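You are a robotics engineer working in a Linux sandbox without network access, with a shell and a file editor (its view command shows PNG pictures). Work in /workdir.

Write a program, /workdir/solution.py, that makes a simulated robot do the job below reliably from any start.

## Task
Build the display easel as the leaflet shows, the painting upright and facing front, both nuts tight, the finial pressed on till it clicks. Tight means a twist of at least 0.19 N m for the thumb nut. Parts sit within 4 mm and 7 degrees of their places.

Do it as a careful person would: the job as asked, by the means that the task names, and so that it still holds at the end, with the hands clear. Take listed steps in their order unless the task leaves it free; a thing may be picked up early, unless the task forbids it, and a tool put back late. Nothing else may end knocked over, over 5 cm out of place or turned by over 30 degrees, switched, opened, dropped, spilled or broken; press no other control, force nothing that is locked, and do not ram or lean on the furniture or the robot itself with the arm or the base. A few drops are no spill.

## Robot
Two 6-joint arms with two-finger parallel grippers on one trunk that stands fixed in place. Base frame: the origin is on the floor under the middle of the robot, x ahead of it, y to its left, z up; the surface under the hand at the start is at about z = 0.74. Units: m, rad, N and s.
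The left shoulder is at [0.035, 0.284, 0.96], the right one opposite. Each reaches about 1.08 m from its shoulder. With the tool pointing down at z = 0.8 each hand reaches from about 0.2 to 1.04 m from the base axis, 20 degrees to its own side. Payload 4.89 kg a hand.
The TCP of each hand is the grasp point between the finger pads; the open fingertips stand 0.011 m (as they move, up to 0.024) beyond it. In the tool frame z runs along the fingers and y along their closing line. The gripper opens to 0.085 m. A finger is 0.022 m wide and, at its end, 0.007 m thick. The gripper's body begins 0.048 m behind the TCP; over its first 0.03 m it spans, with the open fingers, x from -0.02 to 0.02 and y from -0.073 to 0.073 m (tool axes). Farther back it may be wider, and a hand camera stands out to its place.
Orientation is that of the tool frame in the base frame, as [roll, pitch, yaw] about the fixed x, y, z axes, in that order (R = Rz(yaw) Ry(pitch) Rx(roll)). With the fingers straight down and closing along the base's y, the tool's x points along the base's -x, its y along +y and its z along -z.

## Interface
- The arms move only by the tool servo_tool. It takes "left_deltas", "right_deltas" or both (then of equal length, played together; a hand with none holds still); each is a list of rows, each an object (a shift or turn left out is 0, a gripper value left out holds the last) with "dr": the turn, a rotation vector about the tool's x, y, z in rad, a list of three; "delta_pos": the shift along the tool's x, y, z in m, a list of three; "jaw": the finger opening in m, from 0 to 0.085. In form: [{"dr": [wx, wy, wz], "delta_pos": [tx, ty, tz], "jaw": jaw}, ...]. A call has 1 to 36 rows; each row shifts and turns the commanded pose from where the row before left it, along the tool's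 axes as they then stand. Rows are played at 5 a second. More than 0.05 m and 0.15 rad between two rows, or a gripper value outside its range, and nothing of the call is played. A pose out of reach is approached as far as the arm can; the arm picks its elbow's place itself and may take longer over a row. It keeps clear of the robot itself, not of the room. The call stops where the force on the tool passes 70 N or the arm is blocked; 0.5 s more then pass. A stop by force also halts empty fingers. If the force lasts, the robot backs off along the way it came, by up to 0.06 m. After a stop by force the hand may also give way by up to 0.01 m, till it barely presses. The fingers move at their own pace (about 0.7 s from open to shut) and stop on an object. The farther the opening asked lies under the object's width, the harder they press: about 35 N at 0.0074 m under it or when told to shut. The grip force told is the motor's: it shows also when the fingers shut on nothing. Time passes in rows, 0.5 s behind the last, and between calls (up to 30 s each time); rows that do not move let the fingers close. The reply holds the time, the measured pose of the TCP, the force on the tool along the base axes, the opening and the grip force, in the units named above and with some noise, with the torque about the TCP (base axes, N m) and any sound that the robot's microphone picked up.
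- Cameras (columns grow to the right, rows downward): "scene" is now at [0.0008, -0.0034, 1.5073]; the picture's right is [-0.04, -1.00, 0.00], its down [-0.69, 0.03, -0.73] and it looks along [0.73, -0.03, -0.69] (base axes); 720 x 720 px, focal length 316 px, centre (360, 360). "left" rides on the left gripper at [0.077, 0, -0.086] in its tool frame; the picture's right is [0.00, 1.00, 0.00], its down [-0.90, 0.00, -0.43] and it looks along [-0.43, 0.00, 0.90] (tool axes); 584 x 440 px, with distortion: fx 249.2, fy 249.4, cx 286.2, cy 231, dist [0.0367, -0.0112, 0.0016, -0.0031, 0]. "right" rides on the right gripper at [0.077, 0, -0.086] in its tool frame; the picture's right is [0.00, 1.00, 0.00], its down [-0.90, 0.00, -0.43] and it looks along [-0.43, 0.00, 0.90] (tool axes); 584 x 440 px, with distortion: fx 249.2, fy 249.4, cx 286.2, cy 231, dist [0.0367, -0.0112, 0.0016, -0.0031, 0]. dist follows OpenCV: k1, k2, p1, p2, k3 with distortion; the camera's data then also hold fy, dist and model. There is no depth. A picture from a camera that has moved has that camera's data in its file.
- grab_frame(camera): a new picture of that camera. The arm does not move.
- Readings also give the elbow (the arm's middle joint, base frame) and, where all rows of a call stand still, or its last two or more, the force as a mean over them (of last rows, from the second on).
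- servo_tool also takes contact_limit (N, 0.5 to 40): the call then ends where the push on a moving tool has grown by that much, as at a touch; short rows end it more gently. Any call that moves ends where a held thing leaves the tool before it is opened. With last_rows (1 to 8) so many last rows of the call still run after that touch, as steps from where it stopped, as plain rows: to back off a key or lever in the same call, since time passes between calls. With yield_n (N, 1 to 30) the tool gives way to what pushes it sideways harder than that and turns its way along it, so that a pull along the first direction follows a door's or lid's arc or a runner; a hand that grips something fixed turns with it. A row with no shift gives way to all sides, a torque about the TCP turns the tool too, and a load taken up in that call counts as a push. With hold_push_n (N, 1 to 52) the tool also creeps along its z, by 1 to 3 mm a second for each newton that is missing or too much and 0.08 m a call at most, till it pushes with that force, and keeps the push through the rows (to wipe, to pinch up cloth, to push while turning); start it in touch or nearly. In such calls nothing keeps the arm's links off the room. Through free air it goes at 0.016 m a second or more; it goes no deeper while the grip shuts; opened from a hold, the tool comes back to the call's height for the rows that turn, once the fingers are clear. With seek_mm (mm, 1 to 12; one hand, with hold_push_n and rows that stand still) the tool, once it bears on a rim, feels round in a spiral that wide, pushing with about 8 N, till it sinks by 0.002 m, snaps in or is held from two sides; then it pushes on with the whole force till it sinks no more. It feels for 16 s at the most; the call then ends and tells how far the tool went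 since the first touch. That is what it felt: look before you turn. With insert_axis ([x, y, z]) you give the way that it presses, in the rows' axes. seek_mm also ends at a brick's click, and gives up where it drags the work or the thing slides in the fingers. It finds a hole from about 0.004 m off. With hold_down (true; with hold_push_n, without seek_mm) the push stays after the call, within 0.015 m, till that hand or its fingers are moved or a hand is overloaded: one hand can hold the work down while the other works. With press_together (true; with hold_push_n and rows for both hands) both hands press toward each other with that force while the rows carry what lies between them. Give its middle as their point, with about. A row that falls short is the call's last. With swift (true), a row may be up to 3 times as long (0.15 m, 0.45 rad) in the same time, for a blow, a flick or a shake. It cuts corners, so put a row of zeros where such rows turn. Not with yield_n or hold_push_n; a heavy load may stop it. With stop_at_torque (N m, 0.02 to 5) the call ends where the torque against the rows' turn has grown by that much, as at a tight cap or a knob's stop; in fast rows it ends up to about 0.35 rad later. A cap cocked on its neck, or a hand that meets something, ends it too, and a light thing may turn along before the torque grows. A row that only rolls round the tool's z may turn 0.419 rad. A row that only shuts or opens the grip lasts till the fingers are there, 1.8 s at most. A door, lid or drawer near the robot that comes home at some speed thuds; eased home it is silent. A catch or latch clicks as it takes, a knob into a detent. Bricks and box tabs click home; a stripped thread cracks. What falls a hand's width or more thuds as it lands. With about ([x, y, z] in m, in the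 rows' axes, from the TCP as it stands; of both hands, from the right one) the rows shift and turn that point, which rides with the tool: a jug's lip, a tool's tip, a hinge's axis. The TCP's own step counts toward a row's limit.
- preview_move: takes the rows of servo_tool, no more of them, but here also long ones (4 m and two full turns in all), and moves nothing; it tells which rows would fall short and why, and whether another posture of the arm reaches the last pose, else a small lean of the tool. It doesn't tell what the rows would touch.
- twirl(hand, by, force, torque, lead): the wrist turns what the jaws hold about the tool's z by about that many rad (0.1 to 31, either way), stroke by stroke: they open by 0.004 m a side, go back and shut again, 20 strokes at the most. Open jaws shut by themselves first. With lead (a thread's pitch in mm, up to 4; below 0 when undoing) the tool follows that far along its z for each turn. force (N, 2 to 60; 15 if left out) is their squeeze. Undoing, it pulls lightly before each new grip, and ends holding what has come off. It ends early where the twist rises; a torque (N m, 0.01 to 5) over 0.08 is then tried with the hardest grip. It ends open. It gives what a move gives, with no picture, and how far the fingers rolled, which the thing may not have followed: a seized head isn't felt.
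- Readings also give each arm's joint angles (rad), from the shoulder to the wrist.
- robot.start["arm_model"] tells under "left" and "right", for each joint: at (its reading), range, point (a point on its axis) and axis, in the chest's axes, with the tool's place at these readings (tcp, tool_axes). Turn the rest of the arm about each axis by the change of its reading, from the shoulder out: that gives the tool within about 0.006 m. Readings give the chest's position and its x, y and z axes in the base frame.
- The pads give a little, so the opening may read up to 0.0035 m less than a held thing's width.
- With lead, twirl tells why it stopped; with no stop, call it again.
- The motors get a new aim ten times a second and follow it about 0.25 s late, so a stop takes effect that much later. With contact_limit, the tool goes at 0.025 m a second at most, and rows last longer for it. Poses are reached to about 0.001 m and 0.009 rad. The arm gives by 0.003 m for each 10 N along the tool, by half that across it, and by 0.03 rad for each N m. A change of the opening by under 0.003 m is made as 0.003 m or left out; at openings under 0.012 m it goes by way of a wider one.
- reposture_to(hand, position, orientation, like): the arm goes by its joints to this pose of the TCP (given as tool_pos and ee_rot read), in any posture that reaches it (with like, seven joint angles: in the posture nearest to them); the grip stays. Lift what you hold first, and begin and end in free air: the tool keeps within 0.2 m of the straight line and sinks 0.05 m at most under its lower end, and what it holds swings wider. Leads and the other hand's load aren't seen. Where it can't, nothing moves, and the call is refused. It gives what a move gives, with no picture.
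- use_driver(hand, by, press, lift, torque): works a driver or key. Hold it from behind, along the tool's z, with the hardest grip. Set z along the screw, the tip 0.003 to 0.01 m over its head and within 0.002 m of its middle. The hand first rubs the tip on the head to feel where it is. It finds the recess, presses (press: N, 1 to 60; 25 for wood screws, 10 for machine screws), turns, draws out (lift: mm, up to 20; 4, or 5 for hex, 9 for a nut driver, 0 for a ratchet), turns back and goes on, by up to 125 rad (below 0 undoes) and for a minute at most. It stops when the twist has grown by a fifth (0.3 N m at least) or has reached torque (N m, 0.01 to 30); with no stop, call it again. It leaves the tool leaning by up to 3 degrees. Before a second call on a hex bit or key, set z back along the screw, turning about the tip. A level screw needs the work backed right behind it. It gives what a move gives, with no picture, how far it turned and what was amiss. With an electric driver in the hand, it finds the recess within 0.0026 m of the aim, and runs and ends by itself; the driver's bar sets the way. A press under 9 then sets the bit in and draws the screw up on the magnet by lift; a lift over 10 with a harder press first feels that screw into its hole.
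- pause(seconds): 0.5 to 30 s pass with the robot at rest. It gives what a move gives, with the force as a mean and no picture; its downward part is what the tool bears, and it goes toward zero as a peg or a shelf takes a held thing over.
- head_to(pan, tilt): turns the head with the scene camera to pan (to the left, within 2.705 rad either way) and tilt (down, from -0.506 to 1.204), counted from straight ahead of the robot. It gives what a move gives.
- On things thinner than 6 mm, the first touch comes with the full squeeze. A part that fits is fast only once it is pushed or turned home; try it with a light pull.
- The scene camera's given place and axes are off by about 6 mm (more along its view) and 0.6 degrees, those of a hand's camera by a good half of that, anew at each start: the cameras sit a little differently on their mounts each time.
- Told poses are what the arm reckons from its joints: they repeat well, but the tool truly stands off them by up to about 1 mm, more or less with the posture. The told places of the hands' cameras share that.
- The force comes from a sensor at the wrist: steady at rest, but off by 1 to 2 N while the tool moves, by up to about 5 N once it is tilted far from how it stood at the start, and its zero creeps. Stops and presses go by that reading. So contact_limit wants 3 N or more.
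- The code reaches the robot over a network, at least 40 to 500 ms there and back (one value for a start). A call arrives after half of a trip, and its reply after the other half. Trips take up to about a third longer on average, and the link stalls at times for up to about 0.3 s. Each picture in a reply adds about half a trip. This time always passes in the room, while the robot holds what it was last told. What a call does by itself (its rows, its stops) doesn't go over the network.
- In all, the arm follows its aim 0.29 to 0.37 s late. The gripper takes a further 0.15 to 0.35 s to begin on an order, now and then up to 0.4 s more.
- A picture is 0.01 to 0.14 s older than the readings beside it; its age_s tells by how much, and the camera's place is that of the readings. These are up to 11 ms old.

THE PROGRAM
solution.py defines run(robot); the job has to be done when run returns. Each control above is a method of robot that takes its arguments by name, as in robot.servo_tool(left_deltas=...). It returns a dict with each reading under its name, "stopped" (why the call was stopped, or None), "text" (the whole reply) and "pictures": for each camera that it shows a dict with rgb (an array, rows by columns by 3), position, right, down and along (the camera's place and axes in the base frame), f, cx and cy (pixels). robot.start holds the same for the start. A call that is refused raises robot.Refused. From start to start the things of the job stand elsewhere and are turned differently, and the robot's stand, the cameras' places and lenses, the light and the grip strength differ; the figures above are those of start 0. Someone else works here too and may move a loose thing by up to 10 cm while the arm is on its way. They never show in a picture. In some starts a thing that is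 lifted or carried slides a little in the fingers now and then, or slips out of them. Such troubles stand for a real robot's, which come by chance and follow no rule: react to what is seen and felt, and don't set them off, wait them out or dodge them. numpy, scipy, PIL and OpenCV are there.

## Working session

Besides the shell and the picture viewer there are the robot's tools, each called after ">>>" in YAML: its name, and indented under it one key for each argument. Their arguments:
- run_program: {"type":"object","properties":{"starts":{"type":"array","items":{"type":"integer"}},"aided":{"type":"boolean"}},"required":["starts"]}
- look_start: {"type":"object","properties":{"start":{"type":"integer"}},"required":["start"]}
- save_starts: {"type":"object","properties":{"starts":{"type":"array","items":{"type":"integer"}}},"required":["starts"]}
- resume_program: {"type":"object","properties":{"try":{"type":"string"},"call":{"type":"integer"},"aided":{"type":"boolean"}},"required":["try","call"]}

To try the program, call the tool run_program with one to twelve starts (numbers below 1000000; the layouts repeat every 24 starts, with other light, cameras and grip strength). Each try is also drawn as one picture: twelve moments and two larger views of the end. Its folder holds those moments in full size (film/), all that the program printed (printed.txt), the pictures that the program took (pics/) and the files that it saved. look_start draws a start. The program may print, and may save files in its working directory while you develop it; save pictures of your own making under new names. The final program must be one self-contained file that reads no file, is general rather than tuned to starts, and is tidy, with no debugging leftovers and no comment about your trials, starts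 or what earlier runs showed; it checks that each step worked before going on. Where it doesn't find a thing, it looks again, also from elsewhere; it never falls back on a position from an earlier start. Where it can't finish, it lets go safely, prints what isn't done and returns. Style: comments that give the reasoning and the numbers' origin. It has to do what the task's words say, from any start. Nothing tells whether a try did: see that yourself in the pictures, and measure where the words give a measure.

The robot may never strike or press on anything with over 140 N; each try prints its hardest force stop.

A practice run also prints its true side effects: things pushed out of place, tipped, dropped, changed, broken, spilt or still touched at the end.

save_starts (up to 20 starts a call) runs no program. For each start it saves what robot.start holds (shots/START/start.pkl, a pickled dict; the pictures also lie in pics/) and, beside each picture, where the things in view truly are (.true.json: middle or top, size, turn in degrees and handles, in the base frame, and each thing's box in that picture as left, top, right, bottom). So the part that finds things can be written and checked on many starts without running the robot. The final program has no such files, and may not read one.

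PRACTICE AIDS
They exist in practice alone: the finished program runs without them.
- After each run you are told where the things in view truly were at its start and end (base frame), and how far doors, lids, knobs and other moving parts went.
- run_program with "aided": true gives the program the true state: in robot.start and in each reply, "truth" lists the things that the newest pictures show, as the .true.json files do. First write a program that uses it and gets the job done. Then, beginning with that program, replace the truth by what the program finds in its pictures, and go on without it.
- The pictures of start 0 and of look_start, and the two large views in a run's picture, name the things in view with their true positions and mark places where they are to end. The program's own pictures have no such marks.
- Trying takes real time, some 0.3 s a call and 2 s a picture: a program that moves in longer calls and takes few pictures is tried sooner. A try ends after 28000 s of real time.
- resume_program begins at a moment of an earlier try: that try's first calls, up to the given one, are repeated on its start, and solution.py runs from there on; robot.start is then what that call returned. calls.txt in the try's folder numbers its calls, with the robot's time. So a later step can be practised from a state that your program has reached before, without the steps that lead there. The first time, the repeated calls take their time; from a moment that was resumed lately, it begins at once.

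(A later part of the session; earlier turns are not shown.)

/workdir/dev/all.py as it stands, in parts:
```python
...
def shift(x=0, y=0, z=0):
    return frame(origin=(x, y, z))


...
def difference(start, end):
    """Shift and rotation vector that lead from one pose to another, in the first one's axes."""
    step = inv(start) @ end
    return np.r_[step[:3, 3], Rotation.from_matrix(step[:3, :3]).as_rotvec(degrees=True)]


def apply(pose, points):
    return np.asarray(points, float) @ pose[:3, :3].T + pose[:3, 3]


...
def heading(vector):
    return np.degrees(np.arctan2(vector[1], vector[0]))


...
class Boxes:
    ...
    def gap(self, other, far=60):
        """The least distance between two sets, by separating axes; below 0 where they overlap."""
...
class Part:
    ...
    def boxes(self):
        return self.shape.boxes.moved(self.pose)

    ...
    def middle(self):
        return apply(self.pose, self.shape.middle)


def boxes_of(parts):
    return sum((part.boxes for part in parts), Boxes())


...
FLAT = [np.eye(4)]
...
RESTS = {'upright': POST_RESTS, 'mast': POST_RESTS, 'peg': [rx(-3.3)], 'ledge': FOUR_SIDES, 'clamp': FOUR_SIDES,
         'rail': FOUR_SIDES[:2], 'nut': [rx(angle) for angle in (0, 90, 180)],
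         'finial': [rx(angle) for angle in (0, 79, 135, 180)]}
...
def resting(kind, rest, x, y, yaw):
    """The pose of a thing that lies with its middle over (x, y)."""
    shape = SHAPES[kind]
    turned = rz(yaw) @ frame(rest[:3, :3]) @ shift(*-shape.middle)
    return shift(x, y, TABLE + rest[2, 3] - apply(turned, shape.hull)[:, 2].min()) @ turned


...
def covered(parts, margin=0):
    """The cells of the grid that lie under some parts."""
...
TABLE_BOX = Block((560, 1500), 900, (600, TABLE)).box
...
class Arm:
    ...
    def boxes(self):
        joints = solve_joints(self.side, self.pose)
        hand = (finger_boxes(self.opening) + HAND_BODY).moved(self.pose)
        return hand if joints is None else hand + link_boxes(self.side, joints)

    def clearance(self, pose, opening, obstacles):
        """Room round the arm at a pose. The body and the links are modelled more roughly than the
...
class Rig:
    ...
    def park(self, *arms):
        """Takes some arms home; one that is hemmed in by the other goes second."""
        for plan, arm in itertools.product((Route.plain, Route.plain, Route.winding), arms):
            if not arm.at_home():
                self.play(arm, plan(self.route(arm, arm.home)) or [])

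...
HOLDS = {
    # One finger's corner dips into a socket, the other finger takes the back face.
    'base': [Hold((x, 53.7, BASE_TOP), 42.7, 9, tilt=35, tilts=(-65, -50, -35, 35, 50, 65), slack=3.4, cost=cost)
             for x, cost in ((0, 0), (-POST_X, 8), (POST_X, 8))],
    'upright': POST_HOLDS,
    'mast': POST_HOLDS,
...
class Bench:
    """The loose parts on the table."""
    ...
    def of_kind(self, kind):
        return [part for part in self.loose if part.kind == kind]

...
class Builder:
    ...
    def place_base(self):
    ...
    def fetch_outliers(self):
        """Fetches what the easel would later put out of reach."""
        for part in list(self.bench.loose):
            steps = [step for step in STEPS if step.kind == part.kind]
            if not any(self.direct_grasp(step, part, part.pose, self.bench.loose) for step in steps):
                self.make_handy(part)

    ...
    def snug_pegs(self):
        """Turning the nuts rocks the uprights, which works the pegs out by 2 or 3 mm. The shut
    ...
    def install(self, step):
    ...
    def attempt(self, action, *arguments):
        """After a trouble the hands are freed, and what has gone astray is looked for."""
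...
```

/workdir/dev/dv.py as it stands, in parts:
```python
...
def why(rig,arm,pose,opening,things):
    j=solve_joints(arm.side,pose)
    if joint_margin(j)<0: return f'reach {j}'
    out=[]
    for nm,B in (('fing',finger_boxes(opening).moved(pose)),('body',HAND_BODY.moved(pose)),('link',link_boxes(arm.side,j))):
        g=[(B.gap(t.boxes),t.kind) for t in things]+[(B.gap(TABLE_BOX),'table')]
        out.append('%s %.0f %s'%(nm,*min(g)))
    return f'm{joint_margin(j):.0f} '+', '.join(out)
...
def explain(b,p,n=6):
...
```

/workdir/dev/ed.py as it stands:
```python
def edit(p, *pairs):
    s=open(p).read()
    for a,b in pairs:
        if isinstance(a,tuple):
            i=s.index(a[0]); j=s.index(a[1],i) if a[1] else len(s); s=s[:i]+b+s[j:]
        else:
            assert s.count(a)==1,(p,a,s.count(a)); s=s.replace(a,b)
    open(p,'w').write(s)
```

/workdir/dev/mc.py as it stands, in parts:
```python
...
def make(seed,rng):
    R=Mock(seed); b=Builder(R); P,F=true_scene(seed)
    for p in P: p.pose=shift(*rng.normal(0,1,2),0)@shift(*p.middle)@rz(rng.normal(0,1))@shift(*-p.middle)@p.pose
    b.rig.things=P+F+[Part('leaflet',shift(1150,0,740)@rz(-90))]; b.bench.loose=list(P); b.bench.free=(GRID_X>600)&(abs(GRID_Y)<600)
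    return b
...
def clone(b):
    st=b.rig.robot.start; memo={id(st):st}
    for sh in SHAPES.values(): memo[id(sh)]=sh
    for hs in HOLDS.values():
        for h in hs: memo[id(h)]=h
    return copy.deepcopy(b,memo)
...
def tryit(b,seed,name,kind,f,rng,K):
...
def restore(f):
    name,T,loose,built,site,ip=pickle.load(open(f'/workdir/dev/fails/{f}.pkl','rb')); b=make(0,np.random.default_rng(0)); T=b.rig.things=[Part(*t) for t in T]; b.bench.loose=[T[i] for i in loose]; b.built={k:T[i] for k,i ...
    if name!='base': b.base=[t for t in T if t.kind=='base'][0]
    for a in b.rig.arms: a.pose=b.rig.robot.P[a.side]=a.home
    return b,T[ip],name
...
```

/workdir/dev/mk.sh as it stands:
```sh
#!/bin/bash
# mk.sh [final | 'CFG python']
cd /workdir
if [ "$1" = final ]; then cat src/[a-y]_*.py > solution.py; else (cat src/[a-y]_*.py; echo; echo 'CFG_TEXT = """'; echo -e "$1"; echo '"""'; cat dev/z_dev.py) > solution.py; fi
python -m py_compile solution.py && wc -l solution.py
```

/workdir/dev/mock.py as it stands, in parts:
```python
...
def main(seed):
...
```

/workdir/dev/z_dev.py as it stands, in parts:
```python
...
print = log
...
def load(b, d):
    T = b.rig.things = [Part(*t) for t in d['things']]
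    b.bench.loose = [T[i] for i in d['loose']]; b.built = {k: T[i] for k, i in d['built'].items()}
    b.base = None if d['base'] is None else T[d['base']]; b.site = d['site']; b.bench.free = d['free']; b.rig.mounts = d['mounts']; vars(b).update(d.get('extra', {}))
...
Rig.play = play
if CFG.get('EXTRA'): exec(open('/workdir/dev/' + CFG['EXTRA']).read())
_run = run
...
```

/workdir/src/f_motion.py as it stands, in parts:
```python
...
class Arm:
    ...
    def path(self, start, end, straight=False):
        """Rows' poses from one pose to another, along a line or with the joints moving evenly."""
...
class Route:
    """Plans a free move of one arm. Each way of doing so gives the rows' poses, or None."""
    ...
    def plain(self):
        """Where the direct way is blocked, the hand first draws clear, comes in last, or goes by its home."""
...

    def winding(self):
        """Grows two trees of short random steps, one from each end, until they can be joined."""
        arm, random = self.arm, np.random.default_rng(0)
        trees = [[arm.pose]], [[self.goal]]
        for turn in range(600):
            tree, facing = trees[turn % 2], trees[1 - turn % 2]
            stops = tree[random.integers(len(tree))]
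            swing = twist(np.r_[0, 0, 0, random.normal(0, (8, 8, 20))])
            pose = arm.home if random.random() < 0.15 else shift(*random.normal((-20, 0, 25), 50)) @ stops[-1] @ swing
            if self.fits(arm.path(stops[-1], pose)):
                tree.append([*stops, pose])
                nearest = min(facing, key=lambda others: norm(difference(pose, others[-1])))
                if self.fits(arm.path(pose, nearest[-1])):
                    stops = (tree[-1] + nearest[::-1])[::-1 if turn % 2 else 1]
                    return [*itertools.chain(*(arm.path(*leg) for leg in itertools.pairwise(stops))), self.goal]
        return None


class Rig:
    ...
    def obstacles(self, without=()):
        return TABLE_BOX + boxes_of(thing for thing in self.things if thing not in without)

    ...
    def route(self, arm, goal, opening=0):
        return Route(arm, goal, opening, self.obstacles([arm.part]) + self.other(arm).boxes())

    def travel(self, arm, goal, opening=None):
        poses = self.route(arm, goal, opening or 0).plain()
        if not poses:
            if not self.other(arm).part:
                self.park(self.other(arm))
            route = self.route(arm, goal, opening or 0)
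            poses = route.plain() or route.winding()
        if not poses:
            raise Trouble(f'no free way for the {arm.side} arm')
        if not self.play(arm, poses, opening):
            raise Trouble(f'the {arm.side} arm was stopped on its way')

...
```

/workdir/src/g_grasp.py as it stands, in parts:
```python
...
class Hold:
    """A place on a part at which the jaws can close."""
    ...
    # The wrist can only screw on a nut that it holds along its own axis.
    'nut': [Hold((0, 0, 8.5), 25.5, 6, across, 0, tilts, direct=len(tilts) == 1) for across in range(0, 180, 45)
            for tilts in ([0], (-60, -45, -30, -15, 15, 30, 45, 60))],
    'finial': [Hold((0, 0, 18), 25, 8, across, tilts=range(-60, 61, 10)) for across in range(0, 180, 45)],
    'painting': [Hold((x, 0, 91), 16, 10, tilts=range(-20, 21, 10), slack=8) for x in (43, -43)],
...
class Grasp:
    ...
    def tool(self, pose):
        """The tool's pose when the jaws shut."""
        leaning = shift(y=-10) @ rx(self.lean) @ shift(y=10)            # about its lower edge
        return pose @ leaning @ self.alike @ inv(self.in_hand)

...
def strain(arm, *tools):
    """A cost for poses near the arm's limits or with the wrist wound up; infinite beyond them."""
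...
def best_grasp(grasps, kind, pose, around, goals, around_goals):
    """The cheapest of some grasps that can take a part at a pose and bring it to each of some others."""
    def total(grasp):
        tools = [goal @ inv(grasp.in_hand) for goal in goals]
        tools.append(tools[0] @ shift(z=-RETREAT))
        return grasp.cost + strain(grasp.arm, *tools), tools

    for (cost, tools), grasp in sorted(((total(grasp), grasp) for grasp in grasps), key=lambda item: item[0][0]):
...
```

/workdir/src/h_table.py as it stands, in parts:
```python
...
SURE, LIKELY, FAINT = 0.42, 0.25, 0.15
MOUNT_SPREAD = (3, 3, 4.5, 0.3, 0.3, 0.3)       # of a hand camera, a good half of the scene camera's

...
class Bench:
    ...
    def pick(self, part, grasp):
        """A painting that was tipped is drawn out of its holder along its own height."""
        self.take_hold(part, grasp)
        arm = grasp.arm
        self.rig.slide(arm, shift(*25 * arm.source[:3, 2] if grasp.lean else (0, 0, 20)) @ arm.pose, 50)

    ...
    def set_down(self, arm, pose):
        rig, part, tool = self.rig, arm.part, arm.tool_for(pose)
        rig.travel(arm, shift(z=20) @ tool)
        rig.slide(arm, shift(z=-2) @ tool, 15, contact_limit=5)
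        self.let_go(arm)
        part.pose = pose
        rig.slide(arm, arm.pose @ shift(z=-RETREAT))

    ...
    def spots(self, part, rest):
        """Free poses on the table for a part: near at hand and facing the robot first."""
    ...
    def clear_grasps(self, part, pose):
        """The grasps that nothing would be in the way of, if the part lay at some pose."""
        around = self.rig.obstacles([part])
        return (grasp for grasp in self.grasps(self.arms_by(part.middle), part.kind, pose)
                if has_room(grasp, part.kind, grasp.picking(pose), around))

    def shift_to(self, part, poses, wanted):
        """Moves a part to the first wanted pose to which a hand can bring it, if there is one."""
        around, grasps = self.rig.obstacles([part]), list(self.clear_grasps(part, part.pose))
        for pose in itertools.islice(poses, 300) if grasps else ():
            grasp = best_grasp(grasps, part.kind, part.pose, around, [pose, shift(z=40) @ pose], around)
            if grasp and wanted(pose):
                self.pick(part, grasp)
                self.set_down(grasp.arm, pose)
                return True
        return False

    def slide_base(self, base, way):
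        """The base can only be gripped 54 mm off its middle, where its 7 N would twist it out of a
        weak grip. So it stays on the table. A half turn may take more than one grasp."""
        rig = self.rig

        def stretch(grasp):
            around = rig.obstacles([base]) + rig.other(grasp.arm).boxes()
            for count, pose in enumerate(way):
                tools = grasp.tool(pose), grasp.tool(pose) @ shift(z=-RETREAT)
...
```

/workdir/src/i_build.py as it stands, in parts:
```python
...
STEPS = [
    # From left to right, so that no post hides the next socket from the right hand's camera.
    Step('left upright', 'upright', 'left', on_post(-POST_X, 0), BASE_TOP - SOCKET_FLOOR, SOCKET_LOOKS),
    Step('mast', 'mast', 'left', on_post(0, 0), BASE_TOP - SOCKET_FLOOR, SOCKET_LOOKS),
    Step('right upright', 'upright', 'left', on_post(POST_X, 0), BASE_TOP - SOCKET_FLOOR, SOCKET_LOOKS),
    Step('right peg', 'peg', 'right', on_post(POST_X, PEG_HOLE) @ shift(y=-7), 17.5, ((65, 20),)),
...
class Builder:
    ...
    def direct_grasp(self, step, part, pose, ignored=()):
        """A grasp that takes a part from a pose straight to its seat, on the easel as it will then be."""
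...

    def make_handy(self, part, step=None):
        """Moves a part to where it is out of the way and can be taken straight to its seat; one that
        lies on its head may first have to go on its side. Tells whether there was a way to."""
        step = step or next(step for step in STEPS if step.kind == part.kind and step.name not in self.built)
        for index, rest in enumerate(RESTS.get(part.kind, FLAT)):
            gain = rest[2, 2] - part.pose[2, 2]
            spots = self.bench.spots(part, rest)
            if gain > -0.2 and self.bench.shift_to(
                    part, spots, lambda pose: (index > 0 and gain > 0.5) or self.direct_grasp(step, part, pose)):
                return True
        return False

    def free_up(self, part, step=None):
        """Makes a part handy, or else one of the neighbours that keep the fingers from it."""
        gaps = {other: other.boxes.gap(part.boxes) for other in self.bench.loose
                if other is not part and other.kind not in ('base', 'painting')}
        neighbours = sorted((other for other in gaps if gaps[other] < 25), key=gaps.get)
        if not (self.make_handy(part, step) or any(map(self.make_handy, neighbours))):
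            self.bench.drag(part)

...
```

```bash
cd /workdir; export OMP_NUM_THREADS=1 OPENBLAS_NUM_THREADS=1; cp -r src src_030
cat > /tmp/e1.py <<'E'
import sys; sys.path.insert(0,'/workdir/dev')
from ed import edit
edit('/workdir/src/g_grasp.py',
("""    'nut': [Hold((0, 0, 8.5), 25.5, 6, across, 0, tilts, direct=len(tilts) == 1) for across in range(0, 180, 45)
            for tilts in ([0], (-60, -45, -30, -15, 15, 30, 45, 60))],
""","""    'nut': [Hold((0, 0, 8.5), 25.5, 6, across, tilts=[0]) for across in range(0, 180, 45)]
           + [Hold((0, 0, 7), 25.5, 5.5, across, tilts=range(-60, 61, 15), cost=1, direct=False) for across in (0, 45, 90)],
"""))
edit('/workdir/src/h_table.py',
(("    def shift_to(self, part, poses, wanted):","    def slide_base("),'''    def shift_to(self, part, poses, wanted, gap=0):
        """Moves a part to the first wanted pose to which a hand can bring it, if there is one. It is
        let go with some gap left under it."""
        around, grasps = self.rig.obstacles([part]), list(self.clear_grasps(part, part.pose))
        for pose in itertools.islice(poses, 300) if grasps else ():
            goals = [shift(z=gap) @ pose, shift(z=40) @ pose]
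            grasp = best_grasp(grasps, part.kind, part.pose, around, goals, around)
            if grasp and wanted(pose):
                self.pick(part, grasp)
                self.set_down(grasp.arm, goals[0])
                part.pose = pose
                return True
        return False

'''))
edit('/workdir/src/i_build.py',
(("    def make_handy(self, part, step=None):","    def free_up("),'''    def make_handy(self, part, step=None):
        """Moves a part to where it is out of the way and can be taken straight to its seat; one that
        lies on its head may first have to go on its side. Tells whether there was a way to."""
        step = step or next(step for step in STEPS if step.kind == part.kind and step.name not in self.built)
        for index, rest in enumerate(RESTS.get(part.kind, FLAT)):
            gain = rest[2, 2] - part.pose[2, 2]

            def wanted(pose):
                return (index > 0 and gain > 0.5) or self.direct_grasp(step, part, pose)

            # Turning a thing over can bring the fingers' corners lower than the thing itself.
            gaps = (0, 5, 10) if gain > 0.5 else (0,) if gain > -0.2 else ()
            if any(self.bench.shift_to(part, self.bench.spots(part, rest), wanted, gap) for gap in gaps):
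                return True
        return False

'''))
edit('/workdir/src/f_motion.py',
('''    def winding(self):
''','''    def low(self):
        """What slips should not fall far, nor off the table. So a load for the easel's top crosses
        the table low, and rises beside the easel, well back from the table's edge."""
        arm, goal = self.arm, self.goal
        if not arm.part or goal[2, 3] - arm.pose[2, 3] < 200:
            return None
        for back, lift, aside, over in itertools.product((80, 40), (5, 30), (150, 210, 270), (0, 25)):
            start, above = shift(z=lift) @ arm.pose, shift(z=over) @ goal
            high = shift(back, arm.sign * aside) @ above
            foot = shift(z=start[2, 3] - high[2, 3]) @ high
            legs = [arm.path(*leg) for leg in itertools.pairwise([arm.pose, start, foot, high, above, goal])]
            if all(map(self.fits, legs)):
                return [*itertools.chain(*legs), goal]
        return None

    def winding(self):
'''),
('''        poses = self.route(arm, goal, opening or 0).plain()
        if not poses:
''','''        route = self.route(arm, goal, opening or 0)
        poses = route.low() or route.plain()
        if not poses:
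'''))
E
python /tmp/e1.py; cd dev; cat > /tmp/t3.py <<'E'
import sys; sys.path.insert(0,'/workdir/dev')
import mock, dv
from mock import *
_low=Route.low
def low(s):
    t=time.time(); r=_low(s); a=s.arm
    if a.part and s.goal[2,3]-a.pose[2,3]>=200:
        if r:
            P=np.array([apply(q@a.in_hand,a.part.shape.middle) for q in r]); k=np.argmax(P[:,2]>P[0,2]+60)
            print('  ',a.part.kind,P[0].round(),'rise at',P[k].round(),'row',k,'of',len(r),f'{time.time()-t:.1f}s')
        else: print('  ',a.part.kind,'NO LOW',a.part.middle.round(),f'{time.time()-t:.1f}s')
    return r
Route.low=low
for s in map(int,sys.argv[1:]): main(s)
E
(python /tmp/t3.py 0 1 2 3 > /tmp/m1.txt 2>&1 &); python /tmp/t3.py 4 5 6 7 | cut -c1-100; sleep 20; cut -c1-100 /tmp/m1.txt
```

```text
   ledge [ 706. -463.  786.] rise at [ 811. -188.  874.] row 51 of 69 0.4s
   clamp [ 703. -280.  787.] rise at [ 815. -189.  875.] row 11 of 29 0.1s
   rail [ 775. -334.  781.] rise at [ 825. -188.  870.] row 51 of 69 0.4s
   nut [789. 356. 769.] rise at [825. 376. 848.] row 39 of 60 0.2s
   nut [855. 309. 769.] rise at [827. 204. 843.] row 36 of 60 0.3s
   finial [973. 345. 776.] rise at [826. 229. 848.] row 14 of 33 0.1s
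4 [710.  20.] upr*:l0,-8,-12 bas*:l0,20,35 upr:l0,0,-12 mas:l2,2,-12 upr:l0,2,-6 peg:r0,-38,30 peg:r
   ledge [ 654. -312.  786.] rise at [ 791. -218.  874.] row 52 of 70 0.4s
   clamp [ 765. -250.  774.] rise at [ 796. -219.  845.] row 7 of 26 0.1s
   rail [ 784. -428.  768.] rise at [ 806. -279.  840.] row 54 of 76 0.3s
   nut [806. 282. 769.] rise at [805. 224. 848.] row 39 of 55 0.1s
   nut [738. 304. 769.] rise at [806. 173. 843.] row 43 of 67 0.3s
   finial [882. 319. 776.] rise at [806. 199. 848.] row 16 of 35 0.1s
5 [690. -10.] upr*:l0,3,-12 cla*:r0,-192,10 bas*:r0,-48,35 upr:l0,0,-12 mas:l2,1,0 upr:l0,2,-6 peg:r
   ledge [ 694. -301.  786.] rise at [ 792. -159.  874.] row 53 of 69 0.3s
   clamp [ 874. -244.  787.] rise at [ 795. -219.  875.] row 27 of 45 0.3s
   rail [ 803. -290.  768.] rise at [ 806. -218.  840.] row 51 of 70 0.2s
   nut [866. 348. 769.] rise at [805. 224. 848.] row 42 of 58 0.1s
   nut [667. 347. 769.] rise at [806. 173. 843.] row 35 of 59 0.3s
   finial [990. 355. 776.] rise at [806. 139. 848.] row 33 of 50 0.1s
6 [690. -10.] bas*:r0,-21,35 upr:l0,2,-6 mas:l0,4,-12 upr:l0,3,-6 peg:r0,-36,30 peg:r0,-36,30 led:r0
   ledge [ 746. -381.  786.] rise at [ 811. -188.  874.] row 50 of 68 0.4s
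   clamp [ 812. -162.  774.] rise at [ 816. -189.  845.] row 25 of 44 0.1s
   rail [ 839. -354.  781.] rise at [ 825. -188.  870.] row 48 of 66 0.5s
   nut [869. 473. 782.] rise at [822. 255. 846.] row 39 of 55 0.2s
   nut [818. 417. 769.] rise at [827. 204. 843.] row 42 of 66 0.3s
   finial [1033.  388.  776.] rise at [826. 229. 847.] row 18 of 37 0.1s
7 [710.  20.] bas*:l0,-3,35 upr:l0,-9,0 upr:l0,0,-12 mas:l0,7,-12 upr:l0,-4,-12 peg:r0,0,30 peg:r0,0
   ledge [ 713. -272.  786.] rise at [ 821. -229.  874.] row 10 of 28 0.1s
   clamp [ 871. -219.  787.] rise at [ 825. -229.  875.] row 7 of 25 0.1s
   rail [ 794. -305.  768.] rise at [ 836. -289.  840.] row 51 of 73 0.3s
   nut [735. 353. 769.] rise at [835. 214. 848.] row 40 of 56 0.1s
   nut NO LOW [831. 351. 767.] 1.2s
   finial [1026.  382.  776.] rise at [835. 129. 848.] row 19 of 36 0.0s
0 [720. -20.] bas*:l0,13,35 upr:l0,4,-12 mas:l0,-1,-6 upr:l0,19,-12 peg:r0,0,30 peg:r0,0,30 led:r1,8
   ledge [ 756. -286.  786.] rise at [ 811. -188.  874.] row 10 of 28 0.1s
   clamp [840.   0. 787.] rise at [ 814. -130.  875.] row 11 of 27 0.1s
   rail [ 853. -355.  781.] rise at [ 825. -188.  870.] row 49 of 67 0.4s
   nut [730. 470. 769.] rise at [825. 255. 848.] row 34 of 50 0.1s
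   nut [809. 436. 769.] rise at [827. 204. 843.] row 34 of 58 0.3s
   finial [946. 447. 776.] rise at [826. 229. 848.] row 22 of 41 0.1s
1 [710.  20.] bas*:l0,-30,35 upr:l0,1,6 cla:l2,-9,40 upr:l0,0,-12 mas:l0,-11,-12 upr:l0,5,0 upr:l0,0
   ledge [ 732. -558.  786.] rise at [ 791. -218.  874.] row 59 of 77 0.4s
   clamp [ 800. -300.  774.] rise at [ 796. -219.  845.] row 13 of 32 0.1s
   rail [ 715. -325.  768.] rise at [ 806. -218.  840.] row 51 of 70 0.2s
   nut [800. 258. 769.] rise at [805. 224. 848.] row 39 of 55 0.1s
   nut [807. 324. 769.] rise at [806. 173. 843.] row 36 of 60 0.3s
   finial [897. 316. 776.] rise at [806. 199. 848.] row 16 of 35 0.1s
2 [690. -10.] rai*:r0,88,0 bas*:r0,-25,35 upr:l0,11,12 upr:l0,1,-6 mas:l0,-1,-12 upr:r0,0,-12 (10,-0
   ledge [ 711. -317.  786.] rise at [ 801. -208.  874.] row 11 of 29 0.2s
   clamp [ 881. -505.  787.] rise at [ 805. -209.  875.] row 44 of 62 0.4s
   rail [ 816. -302.  781.] rise at [ 815. -208.  870.] row 49 of 67 0.4s
   nut [835. 369. 782.] rise at [812. 235. 846.] row 39 of 55 0.3s
   nut [800. 322. 769.] rise at [816. 183. 843.] row 25 of 49 0.2s
   finial [971. 395. 776.] rise at [816. 209. 848.] row 18 of 37 0.1s
3 [700.   0.] bas*:r0,60,35 upr:l0,-3,0 upr:l0,-7,6 mas:l0,5,0 upr:l0,0,-12 mas:l0,-30,-12 upr:l0,-3
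```

```bash
cd /workdir; export OMP_NUM_THREADS=1 OPENBLAS_NUM_THREADS=1
cat > /tmp/e1.py <<'E'
import sys; sys.path.insert(0,'/workdir/dev')
from ed import edit
edit('/workdir/src/g_grasp.py',
("""        return grasp.cost + strain(grasp.arm, *tools), tools
""","""        turn = norm(difference(grasp.tool(pose), tools[0])[3:])
        return grasp.cost + strain(grasp.arm, *tools) + turn / 360, tools
"""))
E
python /tmp/e1.py; cd dev; (python /tmp/t3.py 0 1 2 3 > /tmp/m1.txt 2>&1 &); python /tmp/t3.py 4 5 6 7 | grep -v -E 'clamp|ledge' | cut -c1-260; sleep 20; grep -v -E 'clamp|ledge|  nut' /tmp/m1.txt | cut -c1-260
```

```text
   rail [ 775. -334.  768.] rise at [ 826. -249.  840.] row 9 of 31 0.1s
   nut [789. 356. 769.] rise at [825. 376. 848.] row 39 of 60 0.2s
   nut [855. 309. 769.] rise at [827. 204. 843.] row 39 of 63 0.3s
   finial [973. 345. 776.] rise at [826. 229. 848.] row 14 of 33 0.1s
4 [710.  20.] upr*:l0,-8,-12 bas*:l0,20,35 upr:l0,0,-12 mas:l2,2,-12 upr:l0,2,-6 peg:r0,-38,30 peg:r0,-38,30 led:r1,-91,0 pai:r1,-260,0,l8 cla:r0,-21,10 rai:r1,89,0 nut:l0,9,0 nut:l0,-6,0 fin:l0,-4,10 sim 698 cpu 23
   rail [ 784. -428.  768.] rise at [ 806. -279.  840.] row 12 of 34 0.1s
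   nut [806. 282. 769.] rise at [805. 224. 848.] row 39 of 55 0.1s
   nut [738. 304. 769.] rise at [806. 173. 843.] row 43 of 67 0.3s
   finial [882. 319. 776.] rise at [806. 199. 848.] row 12 of 31 0.1s
5 [690. -10.] upr*:l0,3,-12 cla*:r0,-192,10 bas*:r0,-48,35 upr:l0,0,-12 mas:l2,1,0 upr:l0,2,-6 peg:r0,0,30 peg:r0,0,30 led:r1,-93,0 pai:r1,63,0,l22 cla:r0,0,10 rai:r1,79,0 nut:l0,5,0 nut:l0,-21,0 fin:l0,11,0 sim 734 cpu 27
   rail [ 803. -290.  768.] rise at [ 806. -218.  840.] row 7 of 26 0.1s
   nut [866. 348. 769.] rise at [805. 224. 848.] row 42 of 58 0.1s
   nut [667. 347. 769.] rise at [806. 173. 843.] row 39 of 63 0.3s
   finial [990. 355. 776.] rise at [806. 139. 848.] row 33 of 50 0.1s
6 [690. -10.] bas*:r0,-21,35 upr:l0,2,-6 mas:l0,4,-12 upr:l0,3,-6 peg:r0,-36,30 peg:r0,-36,30 led:r0,-100,0 pai:r1,-257,0,l8 cla:r0,86,10 rai:r1,-269,0 nut:l0,-8,0 nut:l0,-8,0 fin:l2,20,10 sim 683 cpu 20
   rail [ 839. -354.  768.] rise at [ 826. -249.  840.] row 10 of 32 0.1s
   nut [869. 473. 782.] rise at [822. 255. 846.] row 39 of 55 0.2s
   nut [818. 417. 769.] rise at [827. 204. 843.] row 42 of 66 0.3s
   finial [1033.  388.  776.] rise at [826. 229. 847.] row 18 of 37 0.1s
7 [710.  20.] bas*:l0,-3,35 upr:l0,-9,0 upr:l0,0,-12 mas:l0,7,-12 upr:l0,-4,-12 peg:r0,0,30 peg:r0,0,30 led:r1,-85,0 pai:r1,-263,0,l22 cla:r0,78,10 rai:r1,-258,0 nut:l0,5,0 nut:l1,-18,0 fin:l0,8,20 sim 697 cpu 21
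   rail [ 794. -305.  768.] rise at [ 836. -289.  840.] row 7 of 29 0.1s
   finial [1026.  382.  776.] rise at [836. 189. 848.] row 18 of 37 0.1s
0 [720. -20.] bas*:l0,13,35 upr:l0,4,-12 mas:l0,-1,-6 upr:l0,19,-12 peg:r0,0,30 peg:r0,0,30 led:r1,82,0 pai:r1,-263,0,l8 cla:r0,5,10 rai:r1,-269,0 nut:l3,0,0 nut:l0,11,0 fin:l0,-7,20 sim 667 cpu 21
   rail [ 853. -355.  768.] rise at [ 826. -188.  840.] row 13 of 32 0.1s
   finial [946. 447. 776.] rise at [826. 229. 848.] row 17 of 36 0.1s
1 [710.  20.] bas*:l0,-30,35 upr:l0,1,6 cla:l2,-9,40 upr:l0,0,-12 mas:l0,-11,-12 upr:l0,5,0 upr:l0,0,-12 peg:r0,-32,30 peg:r0,-32,30 led:r1,-269,0 pai:r0,-111,0,l15 cla:r2,90,40 rai:r1,-264,0 nut:l0,-2,0 nut:l0,30,0 fin:l3,-10,0 sim 714 cpu 24
   rail [ 715. -325.  768.] rise at [ 806. -279.  840.] row 9 of 31 0.1s
   finial [897. 316. 776.] rise at [806. 199. 848.] row 12 of 31 0.1s
2 [690. -10.] rai*:r1,88,0 bas*:r0,-25,35 upr:l0,11,12 upr:l0,1,-6 mas:l0,-1,-12 upr:r0,0,-12 (10,-0,120) (-10,-10,60) peg:r0,-19,30 peg:r0,-19,30 led:r1,-121,0 pai:r0,-64,0,l8 cla:r0,31,10 rai:r1,90,0 nut:l0,5,0 nut:l0,-9,0 fin:l0,13,0 sim 725 cpu 25
   rail [ 816. -302.  768.] rise at [ 816. -208.  840.] row 9 of 28 0.1s
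   finial [971. 395. 776.] rise at [816. 209. 848.] row 18 of 37 0.1s
3 [700.   0.] bas*:r0,60,35 upr:l0,-3,0 upr:l0,-7,6 mas:l0,5,0 upr:l0,0,-12 mas:l0,-30,-12 upr:l0,-30,-12 peg:r0,10,30 peg:r0,10,30 led:r1,-266,0 pai:r1,-263,0,l8 cla:r0,-210,10 rai:r1,-261,0 nut:l0,2,0 nut:l3,48,0 fin:l0,-50,0 sim 722 cpu 25
```

```bash
cd /workdir/dev; export OMP_NUM_THREADS=1 OPENBLAS_NUM_THREADS=1; cat > mr.py <<'E'
# every rest of every top part, at a few places
import mc
from mc import *
dv.ATTEMPTS=3
RI=[0]
def displace(b,kind,rng):
    p=rng.choice(b.bench.of_kind(kind)); others=boxes_of(t for t in b.rig.things if t is not p)
    for _ in range(400):
        c=np.array([810,220*np.sign(p.middle[1])])+rng.normal(0,60,2)
        q=Part(kind,resting(kind,RESTS[kind][RI[0]],*c,rng.uniform(0,360)))
        if q.boxes.gap(others)>1 and b.bench.free[covered([q],5)].all() and q.middle[0]<1080: p.pose=q.pose; print('  rest',RI[0],end=' '); return p
mc.displace=displace
names=sys.argv[1].split(','); K=int(sys.argv[2])
for seed in map(int,sys.argv[3:]):
    rng=np.random.default_rng(seed); b=make(seed,rng)
    b.rig.park(*b.rig.arms); b.place_base(); b.fetch_outliers()
    for st in STEPS:
        if st.name.split()[-1] in names and st.name!='left nut':
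            for RI[0] in range(1,len(RESTS[st.kind])): tryit(b,seed,st.name,st.kind,lambda c:c.attempt(c.install,st),rng,K)
        if st.kind=='finial': b.snug_pegs()
        b.install(st)
E
(timeout 560 python mr.py nut,finial 2 4 5 > /tmp/m1.txt 2>&1 &); timeout 550 python mr.py ledge,clamp,rail 2 4 | cut -c1-200;  cat /tmp/m1.txt | cut -c1-200
```

```text
  rest 1 ok 4 ledge 17
  rest 1 ok 4 ledge 22
  rest 2 Trouble: no way to move the ledge
Trouble: no way to move the ledge
Trouble: no way to move the ledge
FAIL 4 ledge 0 [ 861. -180.  770.] 39 too many attempts have failed 5s
  rest 2 Trouble: no way to move the ledge
Trouble: no way to move the ledge
Trouble: no way to move the ledge
FAIL 4 ledge 1 [ 820. -221.  770.] -30 too many attempts have failed 3s
  rest 3   dragged ledge [ 790. -150.  770.] [-60.   0.   0.]
Trouble: the ledge is not where it should be
  dragged ledge [ 730. -150.  770.] [52. 30.  0.]
Trouble: the ledge is not where it should be
  dragged ledge [ 782. -120.  770.] [-52. -30.   0.]
Trouble: the ledge is not where it should be
FAIL 4 ledge 0 [ 748. -159.  751.] 26 too many attempts have failed 102s
  rest 1 ok 4 right nut 18
  rest 1   dragged nut [767. 184. 753.] [-60.   0.   0.]
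Trouble: the nut is not where it should be
  dragged nut [707. 184. 753.] [-60.   0.   0.]
Trouble: the nut is not where it should be
  dragged nut [647. 184. 753.] [ 0. 60.  0.]
Trouble: the nut is not where it should be
FAIL 4 right nut 1 [767. 184. 753.] 80 too many attempts have failed 47s
  rest 2 ok 4 right nut 80
  rest 2 ok 4 right nut 83
  rest 1 ok 4 finial 7
  rest 1 ok 4 finial 15
  rest 2 ok 4 finial 10
  rest 2 ok 4 finial 15
  rest 3 ok 4 finial 113
```

```bash
cd /workdir; export OMP_NUM_THREADS=1 OPENBLAS_NUM_THREADS=1; pkill -f mr.py
cat > /tmp/e1.py <<'E'
import sys; sys.path.insert(0,'/workdir/dev')
from ed import edit
edit('/workdir/src/h_table.py',
('''    def shift_to(self, part, poses, wanted, gap=0):
''','''    def can_right(self, part, pose):
        """Whether a hand could set a part the right way up, if it lay on its side at some pose."""
        around, grasps = self.rig.obstacles([part]), list(self.clear_grasps(part, pose))
        x, y, _ = Part(part.kind, pose).middle
        goals = (shift(z=GAPS[-1]) @ resting(part.kind, RESTS[part.kind][0], x, y, yaw) for yaw in range(0, 360, 60))
        return any(best_grasp(grasps, part.kind, pose, around, [goal], around) for goal in goals)

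    def shift_to(self, part, poses, wanted, gap=0):
'''),
('''MOUNT_SPREAD = (''','''# Turning a thing over can bring the fingers' corners lower than the thing, so it may have to be
# let go with a gap under it.
GAPS = (0, 5, 10)
MOUNT_SPREAD = ('''))
edit('/workdir/src/i_build.py',
(("    def make_handy(self, part, step=None):","    def free_up("),'''    def make_handy(self, part, step=None):
        """Moves a part to where it is out of the way and can be taken straight to its seat. One grasp
        turns it over by 120 degrees at most, so it may first have to go on its side. Tells whether
        there was a way to."""
        bench = self.bench
        step = step or next(step for step in STEPS if step.kind == part.kind and step.name not in self.built)
        for index, rest in enumerate(RESTS.get(part.kind, FLAT)):
            def wanted(pose):
                return bench.can_right(part, pose) if index else self.direct_grasp(step, part, pose)

            gain = rest[2, 2] - part.pose[2, 2]         # in the cosine of its tilt
            gaps = GAPS if 0.5 < gain < 1.6 else GAPS[:1] if abs(gain) < 0.2 else ()
            if any(bench.shift_to(part, bench.spots(part, rest), wanted, gap) for gap in gaps):
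                return True
        return False

'''))
E
python /tmp/e1.py; cd dev; sed -i 's/^    b.rig.park(\*b.rig.arms); b.place_base(); b.fetch_outliers()/    b.rig.park(*b.rig.arms); b.place_base(); b.fetch_outliers()/' mr.py
cat > /tmp/t4.py <<'E'
import sys; sys.path.insert(0,'/workdir/dev')
from mc import *
b,p,name=restore('4_ledge_0'); print(p.pose[2,:3])
gs=explain(b,p,3)
around=b.rig.obstacles([p]); T=[t for t in b.rig.things if t is not p]
from collections import Counter
print(Counter(([h is g.hold for h in HOLDS['ledge']].index(True), round(np.degrees(np.arctan2((g.in_hand[:3,:3].T@[0,0,1])[1],(g.in_hand[:3,:3].T@[0,0,1])[2])))) for g in gs))
for g in gs:
    if g.hold.across==0:
        best=None
        for yaw in range(0,360,30):
            q=resting('ledge',RESTS['ledge'][1],760,-280,yaw); t=g.tool(shift(z=10)@q); c=g.arm.clearance(t,g.hold.opening,TABLE_BOX)
            if best is None or c>best[0]: best=(c,yaw,why(b.rig,g.arm,t,g.hold.opening,T))
        print(g.arm.side,g.in_hand[:3,:3].T@[0,0,1],best)
E
python /tmp/t4.py
```

```text
[ 0.  0. -1.]
ledge [ 748.09 -159.46  751.  ] heading 26.0 reach 352 room 66
   right 4 [-0.  0. -1.] ['m68 fing 51 rail, body 44 upright, link 60 base', 'm64 fing 7 table, body 44 upright, link 58 upright']
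   right 4 [ 0.04 -0.08 -1.  ] ['m69 fing 51 base, body 31 upright, link 59 upright', 'm65 fing 7 table, body 33 upright, link 36 upright']
   right 4 [-0.04  0.08 -1.  ] ['m66 fing 51 rail, body 53 upright, link 60 base', 'm64 fing 7 table, body 50 upright, link 60 base']
Counter({(3, 0): 52, (4, -50): 2, (4, -20): 2, (4, -15): 2, (4, -10): 2, (4, -5): 2, (4, -55): 1, (4, 10): 1, (4, 5): 1, (4, 0): 1})
right [ 0.   -0.82  0.57] (np.float64(45.821974571553184), 0, 'm46 fing 22 clamp, body 31 upright, link 16 upright')
right [ 0.   -0.77  0.64] (np.float64(45.483915669363924), 0, 'm41 fing 21 clamp, body 9 upright, link -1 upright')
right [ 0.   -0.34  0.94] (np.float64(-0.6340123944848841), 0, 'm17 fing 23 clamp, body -21 upright, link -35 upright')
right [ 0.   -0.26  0.97] (np.float64(-13.685155816441721), 0, 'm15 fing 24 clamp, body -21 upright, link -34 upright')
right [ 0.   -0.17  0.98] (np.float64(-26.86544511967574), 0, 'm12 fing 24 clamp, body -26 table, link -55 upright')
right [ 0.   -0.09  1.  ] (np.float64(-39.253059245592425), 0, 'm8 fing 24 clamp, body -38 table, link -48 upright')
right [-0.    0.17  0.98] (np.float64(-56.517146095994676), 180, 'm11 fing 11 clamp, body -38 table, link -47 table')
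right [-0.    0.09  1.  ] (np.float64(-28.09050560466919), 180, 'm9 fing 13 clamp, body -20 rail, link -18 table')
right [-0. -0.  1.] (np.float64(3.0), 0, 'm10 fing 22 clamp, body -21 upright, link -18 base')
right [-0.   -0.09  1.  ] (np.float64(9.86473993279894), 0, 'm11 fing 24 clamp, body -21 upright, link -48 upright')
right [ 0.   -0.17  0.98] (np.float64(17.25140252382488), 0, 'm12 fing 24 clamp, body -21 upright, link -55 upright')
right [-0.   -0.26  0.97] (np.float64(25.094984443120808), 0, 'm15 fing 24 clamp, body -21 upright, link -34 upright')
right [-0.   -0.34  0.94] (np.float64(32.51428019767482), 0, 'm17 fing 23 clamp, body -21 upright, link -35 upright')
right [-0.   -0.77  0.64] (np.float64(45.483915669363924), 0, 'm41 fing 21 clamp, body 9 upright, link -1 upright')
```

```bash
cd /workdir/dev; export OMP_NUM_THREADS=1 OPENBLAS_NUM_THREADS=1; grep -n "can_right\|GAPS" ../src/*.py; (timeout 560 python mr.py nut,finial 2 4 5 > /tmp/m1.txt 2>&1 &); timeout 550 python mr.py ledge,clamp,rail 2 4 | grep -v '^Trouble' | cut -c1-200;  grep -v '^Trouble' /tmp/m1.txt | cut -c1-200
```

```text
../src/h_table.py:14:GAPS = (0, 5, 10)
../src/h_table.py:244:    def can_right(self, part, pose):
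../src/h_table.py:248:        goals = (shift(z=GAPS[-1]) @ resting(part.kind, RESTS[part.kind][0], x, y, yaw) for yaw in range(0, 360, 60))
../src/i_build.py:120:                return bench.can_right(part, pose) if index else self.direct_grasp(step, part, pose)
../src/i_build.py:123:            gaps = GAPS if 0.5 < gain < 1.6 else GAPS[:1] if abs(gain) < 0.2 else ()
  rest 1 ok 4 ledge 18
  rest 1 ok 4 ledge 21
  rest 2 Trouble: no way to move the ledge
FAIL 4 ledge 0 [ 861. -180.  770.] 39 too many attempts have failed 5s
  rest 2 Trouble: no way to move the ledge
FAIL 4 ledge 1 [ 820. -221.  770.] -30 too many attempts have failed 3s
  rest 3 ok 4 ledge 23
  rest 1 ok 4 right nut 18
  rest 1 ok 4 right nut 28
  rest 2 ok 4 right nut 60
  rest 2 ok 4 right nut 71
  rest 1 ok 4 finial 10
  rest 1 ok 4 finial 19
  rest 2 ok 4 finial 4
  rest 2 ok 4 finial 4
  rest 3 ok 4 finial 91
  rest 3 ok 4 finial 116
  rest 1 ok 5 right nut 18
  rest 1 ok 5 right nut 31
```

```bash
cd /workdir/dev; pkill -f mr.py; export OMP_NUM_THREADS=1 OPENBLAS_NUM_THREADS=1; cat > /tmp/t4.py <<'E'
import sys; sys.path.insert(0,'/workdir/dev')
from mc import *
rng=np.random.default_rng(1)
b,p,name=restore('4_ledge_0')
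_cr=Bench.can_right; N=[0]
def cr(s,part,pose):
    t=time.time(); r=_cr(s,part,pose); N[0]+=1
    if N[0]<6 or r: print('   can_right',r,Part(part.kind,pose).middle.round(),round(heading(pose[:,0])),round(pose[2,1]),f'{time.time()-t:.1f}s',N[0],flush=True)
    if N[0]>40: raise SystemExit
    return r
Bench.can_right=cr
for k in range(5):
    c=clone(b); q=c.bench.of_kind('ledge')[0]; others=boxes_of(t for t in c.rig.things if t is not q)
    while True:
        q.pose=resting('ledge',RESTS['ledge'][3],*(np.array([810,-220])+rng.normal(0,60,2)),rng.uniform(0,360))
        if q.boxes.gap(others)>1: break
    t=time.time(); N[0]=0; print(q.middle.round(),round(heading(q.pose[:,0])),flush=True); print(c.make_handy(q),f'{time.time()-t:.0f}s',flush=True)
E
timeout 400 python /tmp/t4.py
```

```text
[ 778. -185.  751.] -162
   can_right False [ 840. -175.  751.] -90 0 0.6s 1
   can_right False [ 840. -150.  751.] -90 0 0.6s 2
   can_right False [ 865. -175.  751.] -90 0 0.5s 3
   can_right False [ 865. -150.  751.] -90 0 0.5s 4
   can_right False [ 865. -125.  751.] -90 0 0.5s 5
```

```bash
cd /workdir; export OMP_NUM_THREADS=1 OPENBLAS_NUM_THREADS=1
cat > /tmp/e1.py <<'E'
import sys; sys.path.insert(0,'/workdir/dev')
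from ed import edit
edit('/workdir/src/h_table.py',
(("    def can_right(self, part, pose):","    def shift_to("),'''    def can_right(self, part, pose):
        """Whether a hand could turn a part toward the right way up, if it lay at some pose."""
        around, grasps = self.rig.obstacles([part]), list(self.clear_grasps(part, pose))
        rest = next(rest for rest in RESTS[part.kind] if rest[2, 2] - pose[2, 2] < MOST_GAIN)
        x, y, _ = Part(part.kind, pose).middle
        goals = (shift(z=GAPS[-1]) @ resting(part.kind, rest, x, y, yaw) for yaw in range(0, 360, 60))
        return any(best_grasp(grasps, part.kind, pose, around, [goal], around) for goal in goals)

'''),
(("# Turning a thing over can bring","MOUNT_SPREAD = ("),'''# The tool tilts 60 degrees either way, so one grasp rights a thing by this much in the cosine of its
# tilt. That can bring the fingers' corners lower than the thing, which is then let go over a gap.
MOST_GAIN, GAPS = 1.6, (0, 5, 10)
'''))
edit('/workdir/src/i_build.py',
(("    def make_handy(self, part, step=None):","    def free_up("),'''    def make_handy(self, part, step=None):
        """Moves a part to where it is out of the way and can be taken straight to its seat; one that
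        lies on its head first has to go on its side. Tells whether there was a way to."""
        bench = self.bench
        step = step or next(step for step in STEPS if step.kind == part.kind and step.name not in self.built)
        for index, rest in enumerate(RESTS.get(part.kind, FLAT)):
            def wanted(pose):
                return self.direct_grasp(step, part, pose) or (index and bench.can_right(part, pose))

            gain = rest[2, 2] - part.pose[2, 2]
            gaps = GAPS if 0.5 < gain < MOST_GAIN else GAPS[:1] if abs(gain) < 0.2 else ()
            if any(bench.shift_to(part, bench.spots(part, rest), wanted, gap) for gap in gaps):
                return True
        return False

'''))
E
python /tmp/e1.py; cd dev; sed -i 's/print(c.make_handy(q),/print([c.make_handy(q) and q.pose[2,:3].round() for _ in range(3) if q.pose[2,2]<.9],/; s/N\[0\]>40/N[0]>150/; s/N\[0\]<6 or r/r/' /tmp/t4.py; (timeout 280 python mr.py clamp 2 4 > /tmp/m1.txt 2>&1 &); timeout 280 python /tmp/t4.py; cat /tmp/m1.txt
```

```text
[ 778. -185.  751.] -162
   can_right True [ 840. -175.  751.] -90 0 1.2s 1
   can_right True [ 690. -450.  770.] -90 1 0.2s 12
[array([ 0.,  0., -1.]), array([0., 1., 0.]), array([0., 0., 1.])] 247s
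[ 857. -208.  751.] 76
  rest 1 ok 4 clamp 2
  rest 1 ok 4 clamp 50
  rest 2 ok 4 clamp 2
  rest 2 ok 4 clamp 2
  rest 3 ok 4 clamp 4
  rest 3 ok 4 clamp 19
```

```bash
cd /workdir; dev/mk.sh "RESUME=('030_start69','leftnut')"
```

```text
2171 solution.py
```

>>> resume_program:
  try: "030_start69"
  call: 574
  aided: false

```text
start 69: the program ran to its end; ended at 1878 s after 219 calls; force stops 0; side effects: none; picture: runs/031_start69/film.png
truly, at the start (base frame, m): easel base middle [0.888, 0.076, 0.756], turned 180.0 degrees; easel upright middle [0.852, 0.195, 0.747], turned -91.0 degrees; easel upright middle [0.853, 0.245, 0.747], turned -92.0 degrees; easel mast middle [0.937, 0.311, 0.747], turned -78.0 degrees; ledge peg middle [0.871, -0.332, 0.751], turned -60.0 degrees; ledge peg middle [0.895, -0.374, 0.751], turned -60.0 degrees; easel ledge middle [0.724, -0.213, 0.751], turned -76.0 degrees; lighthouse painting middle [1.06, -0.285, 0.797], turned -84.0 degrees; canvas clamp middle [0.705, 0.028, 0.752], turned 133.0 degrees; easel top rail middle [0.879, -0.175, 0.746], turned -122.0 degrees; thumb nut middle [0.702, 0.368, 0.747], turned -23.0 degrees; thumb nut middle [0.882, 0.41, 0.747], turned 165.0 degrees; mast finial middle [0.942, 0.403, 0.754], turned -15.0 degrees; peg rest middle [0.879, -0.356, 0.745], turned -60.0 degrees
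truly, at the end (base frame, m): easel base middle [0.742, 0.04, 0.756], turned -92.0 degrees; easel upright middle [0.763, -0.047, 0.858], turned -93.0 degrees; easel upright middle [0.77, 0.124, 0.858], turned -92.0 degrees; easel mast middle [0.766, 0.039, 0.867], turned -92.0 degrees; ledge peg middle [0.737, -0.046, 0.798], turned -92.0 degrees; ledge peg middle [0.742, 0.124, 0.798], turned -90.0 degrees; easel ledge middle [0.753, 0.039, 0.815], turned -92.0 degrees; lighthouse painting middle [0.744, 0.037, 0.865], turned -92.0 degrees; canvas clamp middle [0.755, 0.039, 0.92], turned -92.0 degrees; easel top rail middle [0.766, 0.039, 0.951], turned -92.0 degrees; thumb nut middle [0.77, 0.124, 0.964], turned 43.0 degrees; thumb nut middle [0.763, -0.047, 0.964], turned 177.0 degrees; mast finial middle [0.765, 0.039, 0.99], turned -107.0 degrees; peg rest middle [0.879, -0.355, 0.745], turned -60.0 degrees
[793] end t=1878 cpu=73
```

```bash
cd /workdir; cut -c1-170 runs/031_start69/log.txt | head -40
```

```text
[574] pick nut left 4 [850. 317. 747.] z [ 0.7 -0.  -0.7]  t=1329
[582]  held 25.7 43.1 N
[587] pick nut left 4 [715. 325. 753.] z [ 0.7 -0.  -0.7]  t=1382
[595]  held 24.0 43.9 N
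[600] pick nut left 0 [715. 325. 747.] z [ 0.  0. -1.]  t=1423
[607]  look True 0.47 fill 1.00 [0.1 0.1 0. ]
[608]  held 24.0 43.9 N
[617]  meas nut 0.62  hand [ 0.4 -0.9  1.8 -0.  -0.   0. ] base [0.9 0.  0. ] 0.68
[623]  meas nut 0.65  hand [-0.  -0.1 -0.3  0.  -0.   0. ] base [-0.1  0.3 -0. ] 0.68
[629]  meas nut 0.62  hand [0.1 0.1 0.1 0.  0.  0. ] base [-0.2 -0.1  0. ] 0.70
[633]  meas nut 0.62  hand [-0.  -0.1  0.2  0.   0.  -0. ] base [-0.  0.  0.] 0.70
[635]  steady [ 0.9 -0.5 -1.1]
[640]  push short 7.9 dF [-0.4 -0.1  1.3]
[644]  push short 7.3 dF [-0.4 -0.2  0.1]
[649]  push short 7.6 dF [-0.5  0.7  2. ]
[654]  push short 2.5 dF [0.2 1.  0.9]
[658]  steady [ 0.1 -0.3 -1.6]
[669]  meas nut 0.64  hand [-0.1 -0.8  1.9 -0.   0.   0. ] base [-0.3 -0.9 -0.1] 0.64
[675]  meas nut 0.56  hand [-0.2 -0.2 -1.5  0.  -0.  -0. ] base [ 0.7  0.6 -0.2] 0.68
[681]  meas nut 0.65  hand [ 0.1  0.2 -0.2 -0.   0.  -0. ] base [ 0.3 -0.2 -0. ] 0.71
[684]  meas nut 0.61  hand [-0.1 -0.  -0.  -0.   0.  -0. ] base [0.  0.1 0. ] 0.68
[689]  meas nut 0.60  hand [-0.1 -0.1 -0.  -0.  -0.   0. ] base [0.1 0.  0. ] 0.69
[691]  steady [-0.9  2.2 -4.7]
[694]  push short 2.3 dF [ 0.7 -0.2  1.4]
[698]  steady [-0.3  1.6 -6.3]
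[705] twirl {'stopped': None, 'fingers rolled': 10.402, 'strokes': 5}
[707] twirl {'stopped': None, 'fingers rolled': 10.402, 'strokes': 5}
[712] twirl {'stopped': None, 'fingers rolled': 10.402, 'strokes': 4}
[717] twirl {'stopped': 'the twist at the wrist rose to the torque asked for', 'fingers rolled': 1.379, 'strokes': 3}
[719]  twist [0.07, 0.07, 0.39] [0.01, -0.09, -0.02]
[723]  meas nut 0.84  hand  base [-1.  -0.4 -0.1] 0.63
[723]  check right nut [ 1.3  0.9 -0.2  0.6 -0.9  0. ] fill [1.0, 0.0]
[724] == done rightnut call 724 t=1764
[728]  steady [-0.7 -0.4  3.4]
[730]  steady [-4.7 -0.3  4.3]
[737]  steady [-0.  -0.7  3. ]
[739]  steady [-4.8 -0.2  4.6]
[741] == done snug_pegs call 741 t=1794
[741] pick finial left 3 [942. 405. 754.] z [ 0.  0. -1.]  t=1794
[745]  look True 0.47 fill 1.00 [-0.   0.4  0. ]
```

```bash
cd /workdir; ls pics | head; ls runs | head -12; ls runs/*/ | grep -i leaf | head; find . -iname '*leaf*' | head
```

```text
002_start1
004_start0
005_start0
006_start0
007_start0
008_start20
009_start0
010_start0
011_start1
011_start10
011_start16
011_start2
snap_leaf0_left.pkl
snap_leaf1_left.pkl
snap_leaf2_left.pkl
./runs/004_start0/snap_leaf1_left.pkl
./runs/004_start0/snap_leaf2_left.pkl
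./runs/004_start0/snap_leaf0_left.pkl
```

```bash
cd /workdir/dev; python - <<'E'
import pickle,cv2,numpy as np
ims=[pickle.load(open(f'/workdir/runs/004_start0/snap_leaf{k}_left.pkl','rb'))['rgb'] for k in range(3)]
ims=[cv2.resize(np.asarray(i)[::-1,::-1,::-1].copy(),None,fx=1.6,fy=1.6,interpolation=cv2.INTER_CUBIC) for i in ims]
cv2.imwrite('a.png',np.vstack([np.hstack(ims[:2]),np.hstack([ims[2],ims[2]*0])]))
E
```

```text
(no output)
```

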